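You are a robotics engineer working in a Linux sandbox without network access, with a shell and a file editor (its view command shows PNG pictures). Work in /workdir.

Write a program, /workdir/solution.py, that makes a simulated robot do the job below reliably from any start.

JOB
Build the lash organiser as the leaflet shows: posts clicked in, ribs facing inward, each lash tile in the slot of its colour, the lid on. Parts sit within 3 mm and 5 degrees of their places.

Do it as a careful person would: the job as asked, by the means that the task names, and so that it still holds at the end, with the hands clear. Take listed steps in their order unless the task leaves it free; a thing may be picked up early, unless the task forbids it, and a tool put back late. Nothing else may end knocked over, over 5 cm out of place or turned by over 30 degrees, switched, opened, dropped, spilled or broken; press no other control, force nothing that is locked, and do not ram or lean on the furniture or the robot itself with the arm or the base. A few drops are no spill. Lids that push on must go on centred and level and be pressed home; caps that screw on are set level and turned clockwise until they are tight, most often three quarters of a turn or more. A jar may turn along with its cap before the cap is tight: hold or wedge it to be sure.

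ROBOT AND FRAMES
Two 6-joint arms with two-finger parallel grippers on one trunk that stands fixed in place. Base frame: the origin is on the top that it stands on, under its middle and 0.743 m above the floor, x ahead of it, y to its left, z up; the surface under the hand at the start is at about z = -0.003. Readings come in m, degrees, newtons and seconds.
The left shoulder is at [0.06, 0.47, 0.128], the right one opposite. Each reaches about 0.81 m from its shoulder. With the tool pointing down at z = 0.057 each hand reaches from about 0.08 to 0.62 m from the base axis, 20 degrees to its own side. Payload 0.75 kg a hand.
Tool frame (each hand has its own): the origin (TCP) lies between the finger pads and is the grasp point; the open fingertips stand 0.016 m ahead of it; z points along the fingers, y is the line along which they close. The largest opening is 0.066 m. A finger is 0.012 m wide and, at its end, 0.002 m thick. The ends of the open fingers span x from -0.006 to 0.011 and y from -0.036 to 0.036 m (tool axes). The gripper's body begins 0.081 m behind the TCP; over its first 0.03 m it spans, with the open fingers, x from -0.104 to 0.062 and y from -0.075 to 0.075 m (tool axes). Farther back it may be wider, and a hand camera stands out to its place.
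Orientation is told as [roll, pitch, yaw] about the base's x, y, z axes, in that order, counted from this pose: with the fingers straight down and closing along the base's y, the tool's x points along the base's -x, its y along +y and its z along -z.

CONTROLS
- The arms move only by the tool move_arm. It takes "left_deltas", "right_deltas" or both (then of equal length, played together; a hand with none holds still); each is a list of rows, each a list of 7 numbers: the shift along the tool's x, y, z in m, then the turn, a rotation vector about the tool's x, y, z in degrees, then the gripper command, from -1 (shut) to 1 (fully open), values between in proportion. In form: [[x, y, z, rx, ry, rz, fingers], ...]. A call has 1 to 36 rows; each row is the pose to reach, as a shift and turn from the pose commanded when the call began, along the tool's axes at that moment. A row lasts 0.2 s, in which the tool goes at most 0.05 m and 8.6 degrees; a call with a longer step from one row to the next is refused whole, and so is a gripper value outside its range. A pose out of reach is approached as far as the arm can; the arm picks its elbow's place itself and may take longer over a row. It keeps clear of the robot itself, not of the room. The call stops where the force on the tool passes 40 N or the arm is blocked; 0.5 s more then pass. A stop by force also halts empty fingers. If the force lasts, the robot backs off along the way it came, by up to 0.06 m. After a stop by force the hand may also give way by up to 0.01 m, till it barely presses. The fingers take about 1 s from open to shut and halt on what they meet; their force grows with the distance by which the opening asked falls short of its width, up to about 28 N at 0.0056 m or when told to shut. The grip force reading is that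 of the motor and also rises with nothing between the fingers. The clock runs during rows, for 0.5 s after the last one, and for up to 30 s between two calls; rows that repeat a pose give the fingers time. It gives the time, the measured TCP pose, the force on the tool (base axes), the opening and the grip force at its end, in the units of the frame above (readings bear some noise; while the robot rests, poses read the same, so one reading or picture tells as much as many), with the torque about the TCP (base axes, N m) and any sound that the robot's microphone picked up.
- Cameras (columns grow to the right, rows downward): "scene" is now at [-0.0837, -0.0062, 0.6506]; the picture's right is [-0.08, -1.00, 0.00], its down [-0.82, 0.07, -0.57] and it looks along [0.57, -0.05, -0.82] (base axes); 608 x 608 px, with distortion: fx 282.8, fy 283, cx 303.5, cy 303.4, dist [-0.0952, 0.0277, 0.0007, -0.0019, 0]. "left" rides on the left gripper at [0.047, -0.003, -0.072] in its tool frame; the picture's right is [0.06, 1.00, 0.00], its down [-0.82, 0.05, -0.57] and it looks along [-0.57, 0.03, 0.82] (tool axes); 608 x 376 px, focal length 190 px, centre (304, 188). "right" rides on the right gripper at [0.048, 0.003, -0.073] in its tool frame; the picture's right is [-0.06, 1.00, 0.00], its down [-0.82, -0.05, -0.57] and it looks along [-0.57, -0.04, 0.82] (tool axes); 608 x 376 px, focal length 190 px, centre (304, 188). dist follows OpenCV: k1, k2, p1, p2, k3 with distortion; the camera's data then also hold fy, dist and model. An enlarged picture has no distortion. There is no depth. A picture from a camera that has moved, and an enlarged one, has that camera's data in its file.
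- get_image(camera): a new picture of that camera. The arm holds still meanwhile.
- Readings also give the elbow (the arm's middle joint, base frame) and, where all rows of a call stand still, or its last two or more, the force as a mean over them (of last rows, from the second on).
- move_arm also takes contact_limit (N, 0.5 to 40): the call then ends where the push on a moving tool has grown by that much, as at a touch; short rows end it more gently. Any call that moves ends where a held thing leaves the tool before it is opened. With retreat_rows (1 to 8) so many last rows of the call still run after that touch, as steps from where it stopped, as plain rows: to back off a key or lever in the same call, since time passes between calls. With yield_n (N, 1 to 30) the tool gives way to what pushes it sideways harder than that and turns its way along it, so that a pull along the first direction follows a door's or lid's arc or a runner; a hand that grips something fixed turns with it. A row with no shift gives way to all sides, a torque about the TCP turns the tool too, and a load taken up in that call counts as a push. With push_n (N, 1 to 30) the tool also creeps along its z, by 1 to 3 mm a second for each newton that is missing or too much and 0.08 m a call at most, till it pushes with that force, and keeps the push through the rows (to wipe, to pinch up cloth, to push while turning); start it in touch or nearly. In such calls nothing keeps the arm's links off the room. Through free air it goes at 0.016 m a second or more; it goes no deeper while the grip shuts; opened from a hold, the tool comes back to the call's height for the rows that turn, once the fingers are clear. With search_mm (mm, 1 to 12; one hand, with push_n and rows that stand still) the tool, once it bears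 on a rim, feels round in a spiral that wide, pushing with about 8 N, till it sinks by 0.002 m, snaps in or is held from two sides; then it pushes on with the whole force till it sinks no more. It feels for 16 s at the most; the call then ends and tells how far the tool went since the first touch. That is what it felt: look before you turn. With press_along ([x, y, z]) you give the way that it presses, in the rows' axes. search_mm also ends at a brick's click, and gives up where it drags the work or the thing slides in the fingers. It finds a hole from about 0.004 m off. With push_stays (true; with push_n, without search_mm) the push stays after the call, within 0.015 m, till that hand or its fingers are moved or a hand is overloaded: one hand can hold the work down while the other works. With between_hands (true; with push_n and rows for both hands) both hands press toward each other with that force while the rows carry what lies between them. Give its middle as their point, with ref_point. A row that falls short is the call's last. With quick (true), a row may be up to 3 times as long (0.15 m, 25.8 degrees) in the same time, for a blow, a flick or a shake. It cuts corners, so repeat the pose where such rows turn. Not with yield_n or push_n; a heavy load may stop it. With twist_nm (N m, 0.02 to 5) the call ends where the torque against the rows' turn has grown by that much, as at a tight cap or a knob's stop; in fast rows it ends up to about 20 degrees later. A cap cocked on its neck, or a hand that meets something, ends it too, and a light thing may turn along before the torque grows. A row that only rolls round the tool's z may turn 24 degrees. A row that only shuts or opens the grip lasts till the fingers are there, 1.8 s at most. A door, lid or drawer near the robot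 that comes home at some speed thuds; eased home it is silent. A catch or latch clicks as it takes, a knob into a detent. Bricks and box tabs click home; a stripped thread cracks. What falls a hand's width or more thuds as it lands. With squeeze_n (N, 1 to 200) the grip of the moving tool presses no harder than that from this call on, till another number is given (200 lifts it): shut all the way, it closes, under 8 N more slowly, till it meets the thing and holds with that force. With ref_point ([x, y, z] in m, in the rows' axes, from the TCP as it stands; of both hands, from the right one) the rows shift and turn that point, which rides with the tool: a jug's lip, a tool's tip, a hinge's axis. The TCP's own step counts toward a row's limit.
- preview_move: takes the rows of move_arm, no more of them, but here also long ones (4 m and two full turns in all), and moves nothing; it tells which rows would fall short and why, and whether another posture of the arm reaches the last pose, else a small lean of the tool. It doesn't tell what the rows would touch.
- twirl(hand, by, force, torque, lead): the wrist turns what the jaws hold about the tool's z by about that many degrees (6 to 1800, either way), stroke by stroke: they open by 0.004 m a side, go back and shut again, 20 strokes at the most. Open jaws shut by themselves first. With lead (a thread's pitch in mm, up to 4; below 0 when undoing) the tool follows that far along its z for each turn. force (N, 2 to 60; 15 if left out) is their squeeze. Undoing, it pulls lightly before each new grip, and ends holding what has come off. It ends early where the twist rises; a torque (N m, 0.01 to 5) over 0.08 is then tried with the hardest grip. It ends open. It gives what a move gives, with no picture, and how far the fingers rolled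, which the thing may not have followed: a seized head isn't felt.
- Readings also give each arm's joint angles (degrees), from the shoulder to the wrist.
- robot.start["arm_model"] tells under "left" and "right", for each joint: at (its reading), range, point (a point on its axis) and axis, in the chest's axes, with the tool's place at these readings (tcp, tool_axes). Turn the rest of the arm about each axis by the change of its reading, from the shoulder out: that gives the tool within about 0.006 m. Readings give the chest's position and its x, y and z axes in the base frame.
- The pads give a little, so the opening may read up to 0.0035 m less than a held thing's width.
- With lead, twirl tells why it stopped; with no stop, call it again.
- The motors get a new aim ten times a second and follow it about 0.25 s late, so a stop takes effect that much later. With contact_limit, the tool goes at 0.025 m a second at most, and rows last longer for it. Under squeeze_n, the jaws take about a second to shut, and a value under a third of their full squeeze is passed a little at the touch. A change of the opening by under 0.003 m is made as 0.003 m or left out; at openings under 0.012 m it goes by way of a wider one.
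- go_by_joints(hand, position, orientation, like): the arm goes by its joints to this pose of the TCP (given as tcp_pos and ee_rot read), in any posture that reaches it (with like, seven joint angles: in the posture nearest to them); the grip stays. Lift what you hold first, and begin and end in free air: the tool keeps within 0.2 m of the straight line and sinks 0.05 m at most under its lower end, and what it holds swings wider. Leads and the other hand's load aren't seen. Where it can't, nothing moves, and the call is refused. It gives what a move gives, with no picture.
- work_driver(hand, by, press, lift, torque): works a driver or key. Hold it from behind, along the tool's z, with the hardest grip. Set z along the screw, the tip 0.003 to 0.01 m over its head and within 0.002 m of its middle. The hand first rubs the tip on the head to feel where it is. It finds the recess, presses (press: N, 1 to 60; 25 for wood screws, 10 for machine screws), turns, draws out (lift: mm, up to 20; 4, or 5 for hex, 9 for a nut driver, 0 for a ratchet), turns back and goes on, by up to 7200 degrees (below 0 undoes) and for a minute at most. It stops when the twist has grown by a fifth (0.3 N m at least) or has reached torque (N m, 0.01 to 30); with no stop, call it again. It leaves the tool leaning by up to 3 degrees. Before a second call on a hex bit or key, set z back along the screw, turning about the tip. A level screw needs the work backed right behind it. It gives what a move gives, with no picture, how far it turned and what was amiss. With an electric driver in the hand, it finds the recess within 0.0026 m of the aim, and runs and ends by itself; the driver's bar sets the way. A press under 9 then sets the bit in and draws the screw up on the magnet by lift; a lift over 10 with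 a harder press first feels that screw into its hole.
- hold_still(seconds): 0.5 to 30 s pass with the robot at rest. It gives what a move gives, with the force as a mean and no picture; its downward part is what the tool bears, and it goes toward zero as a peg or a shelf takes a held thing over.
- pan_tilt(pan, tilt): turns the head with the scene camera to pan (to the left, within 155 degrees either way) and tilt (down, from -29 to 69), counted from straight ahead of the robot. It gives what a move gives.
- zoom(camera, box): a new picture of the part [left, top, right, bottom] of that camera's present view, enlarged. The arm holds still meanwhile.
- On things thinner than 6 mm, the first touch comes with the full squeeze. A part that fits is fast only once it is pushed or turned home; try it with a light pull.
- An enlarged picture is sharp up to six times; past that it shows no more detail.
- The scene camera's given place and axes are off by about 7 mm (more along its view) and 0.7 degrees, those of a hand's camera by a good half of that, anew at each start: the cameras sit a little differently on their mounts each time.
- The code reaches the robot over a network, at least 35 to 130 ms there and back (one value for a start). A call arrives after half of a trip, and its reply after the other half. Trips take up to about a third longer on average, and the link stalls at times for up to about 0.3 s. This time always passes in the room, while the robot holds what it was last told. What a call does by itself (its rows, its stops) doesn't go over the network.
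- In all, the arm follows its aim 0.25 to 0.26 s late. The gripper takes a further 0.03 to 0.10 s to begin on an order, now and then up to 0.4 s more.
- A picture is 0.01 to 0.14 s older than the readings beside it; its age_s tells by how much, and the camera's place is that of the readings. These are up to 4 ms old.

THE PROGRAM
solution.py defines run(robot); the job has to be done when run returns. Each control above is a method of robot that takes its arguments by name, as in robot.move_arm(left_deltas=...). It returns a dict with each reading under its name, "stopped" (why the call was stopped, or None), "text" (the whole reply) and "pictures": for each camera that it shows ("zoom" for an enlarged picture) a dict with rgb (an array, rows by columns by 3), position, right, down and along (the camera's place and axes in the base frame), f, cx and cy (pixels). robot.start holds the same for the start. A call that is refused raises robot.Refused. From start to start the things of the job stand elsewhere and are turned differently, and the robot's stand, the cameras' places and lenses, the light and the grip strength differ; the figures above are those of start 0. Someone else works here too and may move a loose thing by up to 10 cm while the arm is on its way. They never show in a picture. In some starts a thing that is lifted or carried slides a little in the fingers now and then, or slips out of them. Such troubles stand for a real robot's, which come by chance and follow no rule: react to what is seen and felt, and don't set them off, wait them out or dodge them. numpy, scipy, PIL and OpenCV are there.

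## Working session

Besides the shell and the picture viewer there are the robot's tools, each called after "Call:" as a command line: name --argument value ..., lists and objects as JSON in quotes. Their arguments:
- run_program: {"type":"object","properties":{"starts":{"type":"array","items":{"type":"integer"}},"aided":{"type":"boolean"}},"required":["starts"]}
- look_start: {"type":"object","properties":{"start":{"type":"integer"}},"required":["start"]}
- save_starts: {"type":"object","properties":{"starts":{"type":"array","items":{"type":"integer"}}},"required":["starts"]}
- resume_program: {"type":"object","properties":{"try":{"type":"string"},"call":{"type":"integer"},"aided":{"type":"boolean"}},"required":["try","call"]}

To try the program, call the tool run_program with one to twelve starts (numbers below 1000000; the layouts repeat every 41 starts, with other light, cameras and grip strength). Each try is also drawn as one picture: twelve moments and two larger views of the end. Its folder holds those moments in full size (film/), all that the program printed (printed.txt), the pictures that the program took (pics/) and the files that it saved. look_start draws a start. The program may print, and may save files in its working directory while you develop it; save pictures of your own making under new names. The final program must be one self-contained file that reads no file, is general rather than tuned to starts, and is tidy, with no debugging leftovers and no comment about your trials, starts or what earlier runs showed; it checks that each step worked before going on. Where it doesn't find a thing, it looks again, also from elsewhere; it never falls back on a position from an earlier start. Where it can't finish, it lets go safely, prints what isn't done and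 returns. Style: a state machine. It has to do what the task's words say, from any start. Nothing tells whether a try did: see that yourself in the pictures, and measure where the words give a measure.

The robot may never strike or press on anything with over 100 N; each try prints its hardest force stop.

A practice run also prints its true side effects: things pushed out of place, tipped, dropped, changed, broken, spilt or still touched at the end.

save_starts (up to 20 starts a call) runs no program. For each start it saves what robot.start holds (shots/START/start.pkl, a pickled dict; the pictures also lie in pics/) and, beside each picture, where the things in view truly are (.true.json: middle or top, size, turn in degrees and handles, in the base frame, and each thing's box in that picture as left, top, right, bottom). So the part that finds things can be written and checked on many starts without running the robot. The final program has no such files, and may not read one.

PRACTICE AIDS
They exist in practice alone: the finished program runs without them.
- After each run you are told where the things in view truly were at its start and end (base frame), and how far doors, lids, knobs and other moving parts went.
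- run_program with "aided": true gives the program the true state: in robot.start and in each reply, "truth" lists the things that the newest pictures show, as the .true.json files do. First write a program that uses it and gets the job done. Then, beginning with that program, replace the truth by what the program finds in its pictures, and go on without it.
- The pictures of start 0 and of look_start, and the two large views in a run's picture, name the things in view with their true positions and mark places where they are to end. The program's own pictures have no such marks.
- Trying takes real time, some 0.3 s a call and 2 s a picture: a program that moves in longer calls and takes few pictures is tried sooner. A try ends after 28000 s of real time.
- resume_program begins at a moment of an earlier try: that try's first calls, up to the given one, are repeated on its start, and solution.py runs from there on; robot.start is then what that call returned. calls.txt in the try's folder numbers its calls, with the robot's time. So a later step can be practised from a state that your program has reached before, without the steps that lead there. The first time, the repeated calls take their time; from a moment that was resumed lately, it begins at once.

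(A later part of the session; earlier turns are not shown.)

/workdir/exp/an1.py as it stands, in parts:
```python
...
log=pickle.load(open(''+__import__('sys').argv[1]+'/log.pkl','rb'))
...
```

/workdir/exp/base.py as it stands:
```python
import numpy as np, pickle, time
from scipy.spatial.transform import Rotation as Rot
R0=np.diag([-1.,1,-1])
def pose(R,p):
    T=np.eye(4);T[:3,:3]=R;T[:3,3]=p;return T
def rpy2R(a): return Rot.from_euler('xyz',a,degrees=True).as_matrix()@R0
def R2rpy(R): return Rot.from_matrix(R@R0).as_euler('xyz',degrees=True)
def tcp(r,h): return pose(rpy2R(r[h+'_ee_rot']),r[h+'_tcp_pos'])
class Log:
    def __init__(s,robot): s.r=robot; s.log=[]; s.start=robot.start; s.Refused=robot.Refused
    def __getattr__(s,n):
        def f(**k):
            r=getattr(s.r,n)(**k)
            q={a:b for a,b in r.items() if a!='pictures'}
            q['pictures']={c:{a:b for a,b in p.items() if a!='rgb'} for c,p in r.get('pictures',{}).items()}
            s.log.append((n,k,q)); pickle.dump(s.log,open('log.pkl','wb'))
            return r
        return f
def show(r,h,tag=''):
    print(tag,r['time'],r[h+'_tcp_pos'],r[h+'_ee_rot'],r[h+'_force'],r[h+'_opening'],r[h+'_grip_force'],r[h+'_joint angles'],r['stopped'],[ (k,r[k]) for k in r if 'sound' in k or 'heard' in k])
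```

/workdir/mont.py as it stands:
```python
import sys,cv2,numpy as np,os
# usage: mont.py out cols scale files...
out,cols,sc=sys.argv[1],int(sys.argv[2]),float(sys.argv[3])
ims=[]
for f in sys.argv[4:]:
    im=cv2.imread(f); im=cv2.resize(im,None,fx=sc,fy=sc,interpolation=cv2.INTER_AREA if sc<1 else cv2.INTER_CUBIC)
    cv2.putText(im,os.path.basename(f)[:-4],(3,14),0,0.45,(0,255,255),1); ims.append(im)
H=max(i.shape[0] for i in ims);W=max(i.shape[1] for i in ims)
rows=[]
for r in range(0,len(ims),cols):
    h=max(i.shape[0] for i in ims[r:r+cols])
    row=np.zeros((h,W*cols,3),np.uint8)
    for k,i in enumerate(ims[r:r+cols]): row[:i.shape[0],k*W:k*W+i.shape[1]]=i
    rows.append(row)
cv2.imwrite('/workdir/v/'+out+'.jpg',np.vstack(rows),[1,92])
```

Call:
run_program --starts '[0,1,3,6,8,12,15,18]' --aided true

```text
start 0: the program ran to its end; ended at 164 s after 105 calls; force stops 0; side effects: none; picture: runs/008_start0/film.png
truly, at the start (base frame, m): organiser foot middle [0.358, -0.02, 0.01], turned -12.0 degrees; ribbed side panel middle [0.366, -0.345, 0.024], turned -87.0 degrees; end panel middle [0.283, -0.408, 0.024], turned -87.0 degrees; ribbed side panel middle [0.322, -0.347, 0.024], turned -87.0 degrees; end panel middle [0.277, -0.292, 0.024], turned -87.0 degrees; white lash tile middle [0.399, 0.238, 0.035], turned 3.0 degrees; yellow lash tile middle [0.404, 0.166, 0.035], turned 3.0 degrees; orange lash tile middle [0.395, 0.31, 0.035], turned 3.0 degrees; red lash tile middle [0.405, 0.142, 0.035], turned 3.0 degrees; pink lash tile middle [0.398, 0.262, 0.035], turned 3.0 degrees; purple lash tile middle [0.394, 0.334, 0.035], turned 3.0 degrees; blue lash tile middle [0.402, 0.19, 0.035], turned 3.0 degrees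; teal lash tile middle [0.397, 0.286, 0.035], turned 3.0 degrees; green lash tile middle [0.401, 0.214, 0.035], turned 3.0 degrees; organiser lid middle [0.456, -0.339, 0.021], turned -87.0 degrees; corner post middle [0.127, 0.304, 0.006], turned 44.0 degrees
truly, at the end (base frame, m): organiser foot middle [0.358, -0.02, 0.01], turned -12.0 degrees; ribbed side panel middle [0.366, -0.345, 0.024], turned -87.0 degrees; end panel middle [0.283, -0.408, 0.024], turned -87.0 degrees; ribbed side panel middle [0.322, -0.347, 0.024], turned -87.0 degrees; end panel middle [0.277, -0.292, 0.024], turned -87.0 degrees; white lash tile middle [0.399, 0.238, 0.035], turned 3.0 degrees; yellow lash tile middle [0.404, 0.166, 0.035], turned 3.0 degrees; orange lash tile middle [0.395, 0.31, 0.035], turned 3.0 degrees; red lash tile middle [0.405, 0.142, 0.035], turned 3.0 degrees; pink lash tile middle [0.398, 0.262, 0.035], turned 3.0 degrees; purple lash tile middle [0.394, 0.334, 0.035], turned 3.0 degrees; blue lash tile middle [0.402, 0.19, 0.035], turned 3.0 degrees; teal lash tile middle [0.397, 0.286, 0.035], turned 3.0 degrees; green lash tile middle [0.401, 0.214, 0.035], turned 3.0 degrees; organiser lid middle [0.456, -0.339, 0.021], turned -87.0 degrees; corner post middle [0.127, 0.304, 0.006], turned 44.0 degrees

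start 1: the program ran to its end; ended at 175 s after 104 calls; force stops 0; side effects: none; picture: runs/008_start1/film.png
truly, at the start (base frame, m): organiser foot middle [0.305, -0.01, 0.013], turned 117.0 degrees; ribbed side panel middle [0.333, -0.322, 0.027], turned -87.0 degrees; end panel middle [0.25, -0.384, 0.027], turned -87.0 degrees; ribbed side panel middle [0.289, -0.324, 0.027], turned -87.0 degrees; end panel middle [0.245, -0.268, 0.027], turned -87.0 degrees; white lash tile middle [0.396, 0.279, 0.038], turned 1.0 degrees; yellow lash tile middle [0.396, 0.207, 0.038], turned 1.0 degrees; orange lash tile middle [0.395, 0.351, 0.038], turned 1.0 degrees; red lash tile middle [0.397, 0.183, 0.038], turned 1.0 degrees; pink lash tile middle [0.395, 0.303, 0.038], turned 1.0 degrees; purple lash tile middle [0.394, 0.375, 0.038], turned 1.0 degrees; blue lash tile middle [0.396, 0.231, 0.038], turned 1.0 degrees; teal lash tile middle [0.395, 0.327, 0.038], turned 1.0 degrees; green lash tile middle [0.396, 0.255, 0.038], turned 1.0 degrees; organiser lid middle [0.423, -0.318, 0.024], turned -87.0 degrees; corner post middle [0.197, 0.233, 0.009], turned -97.0 degrees
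truly, at the end (base frame, m): organiser foot middle [0.305, -0.01, 0.013], turned 117.0 degrees; ribbed side panel middle [0.333, -0.322, 0.027], turned -87.0 degrees; end panel middle [0.25, -0.384, 0.027], turned -87.0 degrees; ribbed side panel middle [0.289, -0.324, 0.027], turned -87.0 degrees; end panel middle [0.245, -0.268, 0.027], turned -87.0 degrees; white lash tile middle [0.396, 0.279, 0.038], turned 1.0 degrees; yellow lash tile middle [0.396, 0.207, 0.038], turned 1.0 degrees; orange lash tile middle [0.395, 0.351, 0.038], turned 1.0 degrees; red lash tile middle [0.397, 0.183, 0.038], turned 1.0 degrees; pink lash tile middle [0.395, 0.303, 0.038], turned 1.0 degrees; purple lash tile middle [0.394, 0.375, 0.038], turned 1.0 degrees; blue lash tile middle [0.396, 0.231, 0.038], turned 1.0 degrees; teal lash tile middle [0.395, 0.327, 0.038], turned 1.0 degrees; green lash tile middle [0.396, 0.255, 0.038], turned 1.0 degrees; organiser lid middle [0.423, -0.318, 0.024], turned -87.0 degrees; corner post middle [0.197, 0.233, 0.009], turned -97.0 degrees

start 3: the program ran to its end; ended at 168 s after 105 calls; force stops 0; side effects: none; picture: runs/008_start3/film.png
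truly, at the start (base frame, m): organiser foot middle [0.275, -0.064, 0.005], turned -27.0 degrees; ribbed side panel middle [0.351, -0.354, 0.019], turned -87.0 degrees; end panel middle [0.268, -0.417, 0.019], turned -87.0 degrees; ribbed side panel middle [0.307, -0.356, 0.019], turned -87.0 degrees; end panel middle [0.261, -0.301, 0.019], turned -87.0 degrees; white lash tile middle [0.352, 0.245, 0.03], turned 7.0 degrees; yellow lash tile middle [0.36, 0.173, 0.03], turned 7.0 degrees; orange lash tile middle [0.344, 0.316, 0.03], turned 7.0 degrees; red lash tile middle [0.363, 0.149, 0.03], turned 7.0 degrees; pink lash tile middle [0.349, 0.269, 0.03], turned 7.0 degrees; purple lash tile middle [0.341, 0.34, 0.03], turned 7.0 degrees; blue lash tile middle [0.357, 0.197, 0.03], turned 7.0 degrees; teal lash tile middle [0.346, 0.292, 0.03], turned 7.0 degrees; green lash tile middle [0.355, 0.221, 0.03], turned 7.0 degrees; organiser lid middle [0.44, -0.349, 0.016], turned -87.0 degrees; corner post middle [0.082, 0.127, 0.001], turned -68.0 degrees
truly, at the end (base frame, m): organiser foot middle [0.275, -0.064, 0.005], turned -27.0 degrees; ribbed side panel middle [0.351, -0.354, 0.019], turned -87.0 degrees; end panel middle [0.268, -0.417, 0.019], turned -87.0 degrees; ribbed side panel middle [0.307, -0.356, 0.019], turned -87.0 degrees; end panel middle [0.261, -0.301, 0.019], turned -87.0 degrees; white lash tile middle [0.352, 0.245, 0.03], turned 7.0 degrees; yellow lash tile middle [0.36, 0.173, 0.03], turned 7.0 degrees; orange lash tile middle [0.344, 0.316, 0.03], turned 7.0 degrees; red lash tile middle [0.363, 0.149, 0.03], turned 7.0 degrees; pink lash tile middle [0.349, 0.269, 0.03], turned 7.0 degrees; purple lash tile middle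 [0.341, 0.34, 0.03], turned 7.0 degrees; blue lash tile middle [0.357, 0.197, 0.03], turned 7.0 degrees; teal lash tile middle [0.346, 0.292, 0.03], turned 7.0 degrees; green lash tile middle [0.355, 0.221, 0.03], turned 7.0 degrees; organiser lid middle [0.44, -0.349, 0.016], turned -87.0 degrees; corner post middle [0.082, 0.127, 0.001], turned -68.0 degrees

start 6: the program ran to its end; ended at 158 s after 102 calls; force stops 0; side effects: none; picture: runs/008_start6/film.png
truly, at the start (base frame, m): organiser foot middle [0.276, -0.064, 0.011], turned 166.0 degrees; ribbed side panel middle [0.302, -0.353, 0.025], turned -91.0 degrees; end panel middle [0.215, -0.409, 0.025], turned -91.0 degrees; ribbed side panel middle [0.258, -0.352, 0.025], turned -91.0 degrees; end panel middle [0.217, -0.293, 0.025], turned -91.0 degrees; white lash tile middle [0.368, 0.237, 0.036], turned -1.0 degrees; yellow lash tile middle [0.367, 0.165, 0.036], turned -1.0 degrees; orange lash tile middle [0.368, 0.309, 0.036], turned -1.0 degrees; red lash tile middle [0.367, 0.141, 0.036], turned -1.0 degrees; pink lash tile middle [0.368, 0.261, 0.036], turned -1.0 degrees; purple lash tile middle [0.369, 0.333, 0.036], turned -1.0 degrees; blue lash tile middle [0.367, 0.189, 0.036], turned -1.0 degrees; teal lash tile middle [0.368, 0.285, 0.036], turned -1.0 degrees; green lash tile middle [0.367, 0.213, 0.036], turned -1.0 degrees; organiser lid middle [0.392, -0.354, 0.022], turned -91.0 degrees; corner post middle [0.153, 0.125, 0.007], turned 72.0 degrees
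truly, at the end (base frame, m): organiser foot middle [0.276, -0.064, 0.011], turned 166.0 degrees; ribbed side panel middle [0.302, -0.353, 0.025], turned -91.0 degrees; end panel middle [0.215, -0.409, 0.025], turned -91.0 degrees; ribbed side panel middle [0.258, -0.352, 0.025], turned -91.0 degrees; end panel middle [0.217, -0.293, 0.025], turned -91.0 degrees; white lash tile middle [0.368, 0.237, 0.036], turned -1.0 degrees; yellow lash tile middle [0.367, 0.165, 0.036], turned -1.0 degrees; orange lash tile middle [0.368, 0.309, 0.036], turned -1.0 degrees; red lash tile middle [0.367, 0.141, 0.036], turned -1.0 degrees; pink lash tile middle [0.368, 0.261, 0.036], turned -1.0 degrees; purple lash tile middle [0.369, 0.333, 0.036], turned -1.0 degrees; blue lash tile middle [0.367, 0.189, 0.036], turned -1.0 degrees; teal lash tile middle [0.368, 0.285, 0.036], turned -1.0 degrees; green lash tile middle [0.367, 0.213, 0.036], turned -1.0 degrees; organiser lid middle [0.392, -0.354, 0.022], turned -91.0 degrees; corner post middle [0.153, 0.125, 0.007], turned 72.0 degrees

start 8: the program ran to its end; ended at 163 s after 104 calls; force stops 0; side effects: none; picture: runs/008_start8/film.png
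truly, at the start (base frame, m): organiser foot middle [0.346, -0.084, 0.011], turned -54.0 degrees; ribbed side panel middle [0.332, -0.381, 0.025], turned -92.0 degrees; end panel middle [0.244, -0.436, 0.025], turned -92.0 degrees; ribbed side panel middle [0.288, -0.38, 0.025], turned -92.0 degrees; end panel middle [0.248, -0.32, 0.025], turned -92.0 degrees; white lash tile middle [0.418, 0.196, 0.036], turned -2.0 degrees; yellow lash tile middle [0.416, 0.124, 0.036], turned -2.0 degrees; orange lash tile middle [0.421, 0.268, 0.036], turned -2.0 degrees; red lash tile middle [0.415, 0.1, 0.036], turned -2.0 degrees; pink lash tile middle [0.419, 0.22, 0.036], turned -2.0 degrees; purple lash tile middle [0.422, 0.292, 0.036], turned -2.0 degrees; blue lash tile middle [0.417, 0.148, 0.036], turned -2.0 degrees; teal lash tile middle [0.42, 0.244, 0.036], turned -2.0 degrees; green lash tile middle [0.418, 0.172, 0.036], turned -2.0 degrees; organiser lid middle [0.422, -0.384, 0.022], turned -92.0 degrees; corner post middle [0.136, 0.104, 0.007], turned 106.0 degrees
truly, at the end (base frame, m): organiser foot middle [0.346, -0.084, 0.011], turned -54.0 degrees; ribbed side panel middle [0.332, -0.381, 0.025], turned -92.0 degrees; end panel middle [0.244, -0.436, 0.025], turned -92.0 degrees; ribbed side panel middle [0.288, -0.38, 0.025], turned -92.0 degrees; end panel middle [0.248, -0.32, 0.025], turned -92.0 degrees; white lash tile middle [0.418, 0.196, 0.036], turned -2.0 degrees; yellow lash tile middle [0.416, 0.124, 0.036], turned -2.0 degrees; orange lash tile middle [0.421, 0.268, 0.036], turned -2.0 degrees; red lash tile middle [0.415, 0.1, 0.036], turned -2.0 degrees; pink lash tile middle [0.419, 0.22, 0.036], turned -2.0 degrees; purple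 lash tile middle [0.422, 0.292, 0.036], turned -2.0 degrees; blue lash tile middle [0.417, 0.148, 0.036], turned -2.0 degrees; teal lash tile middle [0.42, 0.244, 0.036], turned -2.0 degrees; green lash tile middle [0.418, 0.172, 0.036], turned -2.0 degrees; organiser lid middle [0.422, -0.384, 0.022], turned -92.0 degrees; corner post middle [0.136, 0.104, 0.007], turned 106.0 degrees

start 12: the program ran to its end; ended at 151 s after 102 calls; force stops 0; side effects: none; picture: runs/008_start12/film.png
truly, at the start (base frame, m): organiser foot middle [0.336, -0.035, 0.006], turned -99.0 degrees; ribbed side panel middle [0.348, -0.356, 0.02], turned -91.0 degrees; end panel middle [0.261, -0.412, 0.02], turned -91.0 degrees; ribbed side panel middle [0.304, -0.355, 0.02], turned -91.0 degrees; end panel middle [0.262, -0.296, 0.02], turned -91.0 degrees; white lash tile middle [0.396, 0.257, 0.031], turned 2.0 degrees; yellow lash tile middle [0.398, 0.185, 0.031], turned 2.0 degrees; orange lash tile middle [0.394, 0.328, 0.031], turned 2.0 degrees; red lash tile middle [0.399, 0.161, 0.031], turned 2.0 degrees; pink lash tile middle [0.395, 0.28, 0.031], turned 2.0 degrees; purple lash tile middle [0.393, 0.352, 0.031], turned 2.0 degrees; blue lash tile middle [0.398, 0.209, 0.031], turned 2.0 degrees; teal lash tile middle [0.395, 0.304, 0.031], turned 2.0 degrees; green lash tile middle [0.397, 0.233, 0.031], turned 2.0 degrees; organiser lid middle [0.438, -0.357, 0.017], turned -91.0 degrees; corner post middle [0.279, 0.149, 0.008], turned -12.0 degrees
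truly, at the end (base frame, m): organiser foot middle [0.336, -0.035, 0.006], turned -99.0 degrees; ribbed side panel middle [0.348, -0.356, 0.02], turned -91.0 degrees; end panel middle [0.261, -0.412, 0.02], turned -91.0 degrees; ribbed side panel middle [0.304, -0.355, 0.02], turned -91.0 degrees; end panel middle [0.262, -0.296, 0.02], turned -91.0 degrees; white lash tile middle [0.396, 0.257, 0.031], turned 2.0 degrees; yellow lash tile middle [0.398, 0.185, 0.031], turned 2.0 degrees; orange lash tile middle [0.394, 0.328, 0.031], turned 2.0 degrees; red lash tile middle [0.399, 0.161, 0.031], turned 2.0 degrees; pink lash tile middle [0.395, 0.28, 0.031], turned 2.0 degrees; purple lash tile middle [0.393, 0.352, 0.031], turned 2.0 degrees; blue lash tile middle [0.398, 0.209, 0.031], turned 2.0 degrees; teal lash tile middle [0.395, 0.304, 0.031], turned 2.0 degrees; green lash tile middle [0.397, 0.233, 0.031], turned 2.0 degrees; organiser lid middle [0.438, -0.357, 0.017], turned -91.0 degrees; corner post middle [0.279, 0.149, 0.008], turned -12.0 degrees

start 15: the program ran to its end; ended at 168 s after 105 calls; force stops 0; side effects: none; picture: runs/008_start15/film.png
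truly, at the start (base frame, m): organiser foot middle [0.295, -0.04, 0.006], turned 156.0 degrees; ribbed side panel middle [0.33, -0.325, 0.02], turned -86.0 degrees; end panel middle [0.248, -0.389, 0.02], turned -86.0 degrees; ribbed side panel middle [0.286, -0.329, 0.02], turned -86.0 degrees; end panel middle [0.24, -0.274, 0.02], turned -86.0 degrees; white lash tile middle [0.351, 0.248, 0.031], turned 5.0 degrees; yellow lash tile middle [0.357, 0.176, 0.031], turned 5.0 degrees; orange lash tile middle [0.345, 0.319, 0.031], turned 5.0 degrees; red lash tile middle [0.358, 0.152, 0.031], turned 5.0 degrees; pink lash tile middle [0.349, 0.271, 0.031], turned 5.0 degrees; purple lash tile middle [0.343, 0.343, 0.031], turned 5.0 degrees; blue lash tile middle [0.355, 0.2, 0.031], turned 5.0 degrees; teal lash tile middle [0.347, 0.295, 0.031], turned 5.0 degrees; green lash tile middle [0.353, 0.224, 0.031], turned 5.0 degrees; organiser lid middle [0.419, -0.319, 0.017], turned -86.0 degrees; corner post middle [0.189, 0.191, 0.008], turned 30.0 degrees
truly, at the end (base frame, m): organiser foot middle [0.295, -0.04, 0.006], turned 156.0 degrees; ribbed side panel middle [0.33, -0.325, 0.02], turned -86.0 degrees; end panel middle [0.248, -0.389, 0.02], turned -86.0 degrees; ribbed side panel middle [0.286, -0.329, 0.02], turned -86.0 degrees; end panel middle [0.24, -0.274, 0.02], turned -86.0 degrees; white lash tile middle [0.351, 0.248, 0.031], turned 5.0 degrees; yellow lash tile middle [0.357, 0.176, 0.031], turned 5.0 degrees; orange lash tile middle [0.345, 0.319, 0.031], turned 5.0 degrees; red lash tile middle [0.358, 0.152, 0.031], turned 5.0 degrees; pink lash tile middle [0.349, 0.271, 0.031], turned 5.0 degrees; purple lash tile middle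 [0.343, 0.343, 0.031], turned 5.0 degrees; blue lash tile middle [0.355, 0.2, 0.031], turned 5.0 degrees; teal lash tile middle [0.347, 0.295, 0.031], turned 5.0 degrees; green lash tile middle [0.353, 0.224, 0.031], turned 5.0 degrees; organiser lid middle [0.419, -0.319, 0.017], turned -86.0 degrees; corner post middle [0.189, 0.191, 0.008], turned 30.0 degrees

start 18: the program ran to its end; ended at 164 s after 103 calls; force stops 0; side effects: none; picture: runs/008_start18/film.png
truly, at the start (base frame, m): organiser foot middle [0.344, -0.039, 0.006], turned 167.0 degrees; ribbed side panel middle [0.352, -0.343, 0.02], turned -88.0 degrees; end panel middle [0.268, -0.404, 0.02], turned -88.0 degrees; ribbed side panel middle [0.308, -0.345, 0.02], turned -88.0 degrees; end panel middle [0.264, -0.288, 0.02], turned -88.0 degrees; white lash tile middle [0.397, 0.252, 0.031], turned 2.0 degrees; yellow lash tile middle [0.399, 0.18, 0.031], turned 2.0 degrees; orange lash tile middle [0.394, 0.324, 0.031], turned 2.0 degrees; red lash tile middle [0.4, 0.156, 0.031], turned 2.0 degrees; pink lash tile middle [0.396, 0.276, 0.031], turned 2.0 degrees; purple lash tile middle [0.393, 0.348, 0.031], turned 2.0 degrees; blue lash tile middle [0.398, 0.204, 0.031], turned 2.0 degrees; teal lash tile middle [0.395, 0.3, 0.031], turned 2.0 degrees; green lash tile middle [0.398, 0.228, 0.031], turned 2.0 degrees; organiser lid middle [0.442, -0.34, 0.017], turned -88.0 degrees; corner post middle [0.222, 0.258, 0.033], turned 45.0 degrees
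truly, at the end (base frame, m): organiser foot middle [0.344, -0.039, 0.006], turned 167.0 degrees; ribbed side panel middle [0.352, -0.343, 0.02], turned -88.0 degrees; end panel middle [0.268, -0.404, 0.02], turned -88.0 degrees; ribbed side panel middle [0.308, -0.345, 0.02], turned -88.0 degrees; end panel middle [0.264, -0.288, 0.02], turned -88.0 degrees; white lash tile middle [0.397, 0.252, 0.031], turned 2.0 degrees; yellow lash tile middle [0.399, 0.18, 0.031], turned 2.0 degrees; orange lash tile middle [0.394, 0.324, 0.031], turned 2.0 degrees; red lash tile middle [0.4, 0.156, 0.031], turned 2.0 degrees; pink lash tile middle [0.396, 0.276, 0.031], turned 2.0 degrees; purple lash tile middle [0.393, 0.348, 0.031], turned 2.0 degrees; blue lash tile middle [0.398, 0.204, 0.031], turned 2.0 degrees; teal lash tile middle [0.395, 0.3, 0.031], turned 2.0 degrees; green lash tile middle [0.398, 0.228, 0.031], turned 2.0 degrees; organiser lid middle [0.442, -0.34, 0.017], turned -88.0 degrees; corner post middle [0.222, 0.258, 0.033], turned 45.0 degrees
```

```bash
cd /workdir
python3 - <<'E'
import pickle,numpy as np,sys
sys.path.insert(0,'exp')
from base import *
np.set_printoptions(precision=1,suppress=True,linewidth=200)
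for s in range(0,20,2):
    d=pickle.load(open(f'shots/{s}/start.pkl','rb')); o=[s]
    for h in ('left','right'):
        p=d['pictures'][h]; M=np.linalg.inv(tcp(d,h))@pose(np.c_[p['right'],p['down'],p['along']],p['position'])
        o+=[M[:3,3]*1000,Rot.from_matrix(M[:3,:3]).as_euler('zyx',degrees=True),p['f'],p['cx'],'dist' in p]
    p=d['pictures']['scene']; print(*o,p['position']*1000,p['f'],d['head pan, tilt'],d['arm_model']['left']['point'][1])
E
ls runs/008_start1/pics/*.png | xargs -n1 basename | tr '\n' ' '
python3 mont.py a 6 0.5 $(for s in 1 3 8 12 15 18; do ls runs/008_start$s/pics/*.png | sed -n '4p;6p;8,11p'; done)
```

```text
0 [ 47.1  -1.8 -73.7] [ 85.8 -35.   -2.4] 190.1 304.0 False [ 46.9   1.7 -72.7] [ 94.3 -35.    2.5] 190.1 304.0 False [-83.7  -6.2 650.6] 282.8 [-4.6, 55.2] [0.06, 0.47, 0.0]
2 [ 47.9  -1.6 -74.4] [ 86.  -35.1  -2.4] 190.1 304.0 False [ 47.1   2.  -72.7] [ 94.3 -35.1   2.4] 190.1 304.0 False [-85.7  -1.2 648.2] 266.8 [-0.9, 57.1] [0.06, 0.47, 0.0]
4 [ 47.9  -1.5 -74.3] [ 85.8 -35.1  -2.4] 190.1 304.0 False [ 47.    1.9 -72.5] [ 94.3 -35.    2.4] 190.1 304.0 False [-84.5  -8.4 649.9] 254.7 [-6.4, 55.8] [0.06, 0.47, 0.0]
6 [ 47.7  -1.7 -74.3] [ 85.8 -35.   -2.4] 190.1 304.0 False [ 47.2   1.7 -72.8] [ 94.1 -35.    2.4] 190.1 304.0 False [-83.1  -9.5 651.8] 317.0 [-7.1, 54.3] [0.06, 0.47, 0.0]
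8 [ 47.6  -1.6 -74.5] [ 85.8 -34.9  -2.5] 190.1 304.0 False [ 47.2   1.9 -73. ] [ 94.2 -35.    2.4] 190.1 304.0 False [-90.1 -11.1 644.5] 273.3 [-9.1, 60.0] [0.06, 0.47, 0.0]
10 [ 47.7  -1.7 -74.5] [ 85.8 -35.   -2.4] 190.1 304.0 False [ 47.2   1.9 -72.8] [ 94.1 -35.    2.4] 190.1 304.0 False [-99.    0.9 636.2] 340.6 [0.9, 67.2] [0.06, 0.47, 0.0]
12 [ 48.2  -1.5 -74.4] [ 85.8 -35.   -2.5] 190.1 304.0 False [ 47.2   1.8 -72.6] [ 94.2 -35.    2.4] 190.1 304.0 False [-90.7  -6.2 643.4] 323.9 [-5.2, 60.9] [0.06, 0.47, 0.0]
14 [ 47.6  -1.9 -74.9] [ 85.9 -35.1  -2.3] 190.1 304.0 False [ 46.8   1.7 -72.5] [ 94.2 -35.1   2.5] 190.1 304.0 False [-98.7   1.7 636.4] 298.9 [1.5, 67.0] [0.06, 0.47, 0.0]
16 [ 47.6  -1.6 -74.4] [ 85.8 -35.   -2.5] 190.1 304.0 False [ 47.3   1.6 -72.6] [ 94.1 -35.1   2.3] 190.1 304.0 False [-101.2   -2.6  634.6] 258.2 [-2.5, 68.8] [0.06, 0.47, 0.0]
18 [ 47.7  -1.8 -74.4] [ 85.7 -35.   -2.5] 190.1 304.0 False [ 47.1   2.1 -72.6] [ 94.1 -35.    2.3] 190.1 304.0 False [-92.6  -4.9 641.6] 287.0 [-4.1, 62.4] [0.06, 0.47, 0.0]
000_left.png 000_right.png 000_scene.png 003_scene.png 004_zoom.png 005_zoom.png 006_zoom.png 007_zoom.png 008_zoom.png 009_zoom.png 010_zoom.png 015_left.png 016_zoom.png 018_left.png 019_zoom.png 023_left.png 025_left.png 032_left.png 039_left.png 041_left.png 048_left.png 055_left.png 057_left.png 060_left.png 062_left.png 070_right.png 071_zoom.png 073_right.png 075_zoom.png 079_right.png 081_right.png 088_right.png 095_right.png 097_right.png 104_right.png 112_right.png 116_right.png 119_right.png 121_right.png 
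```

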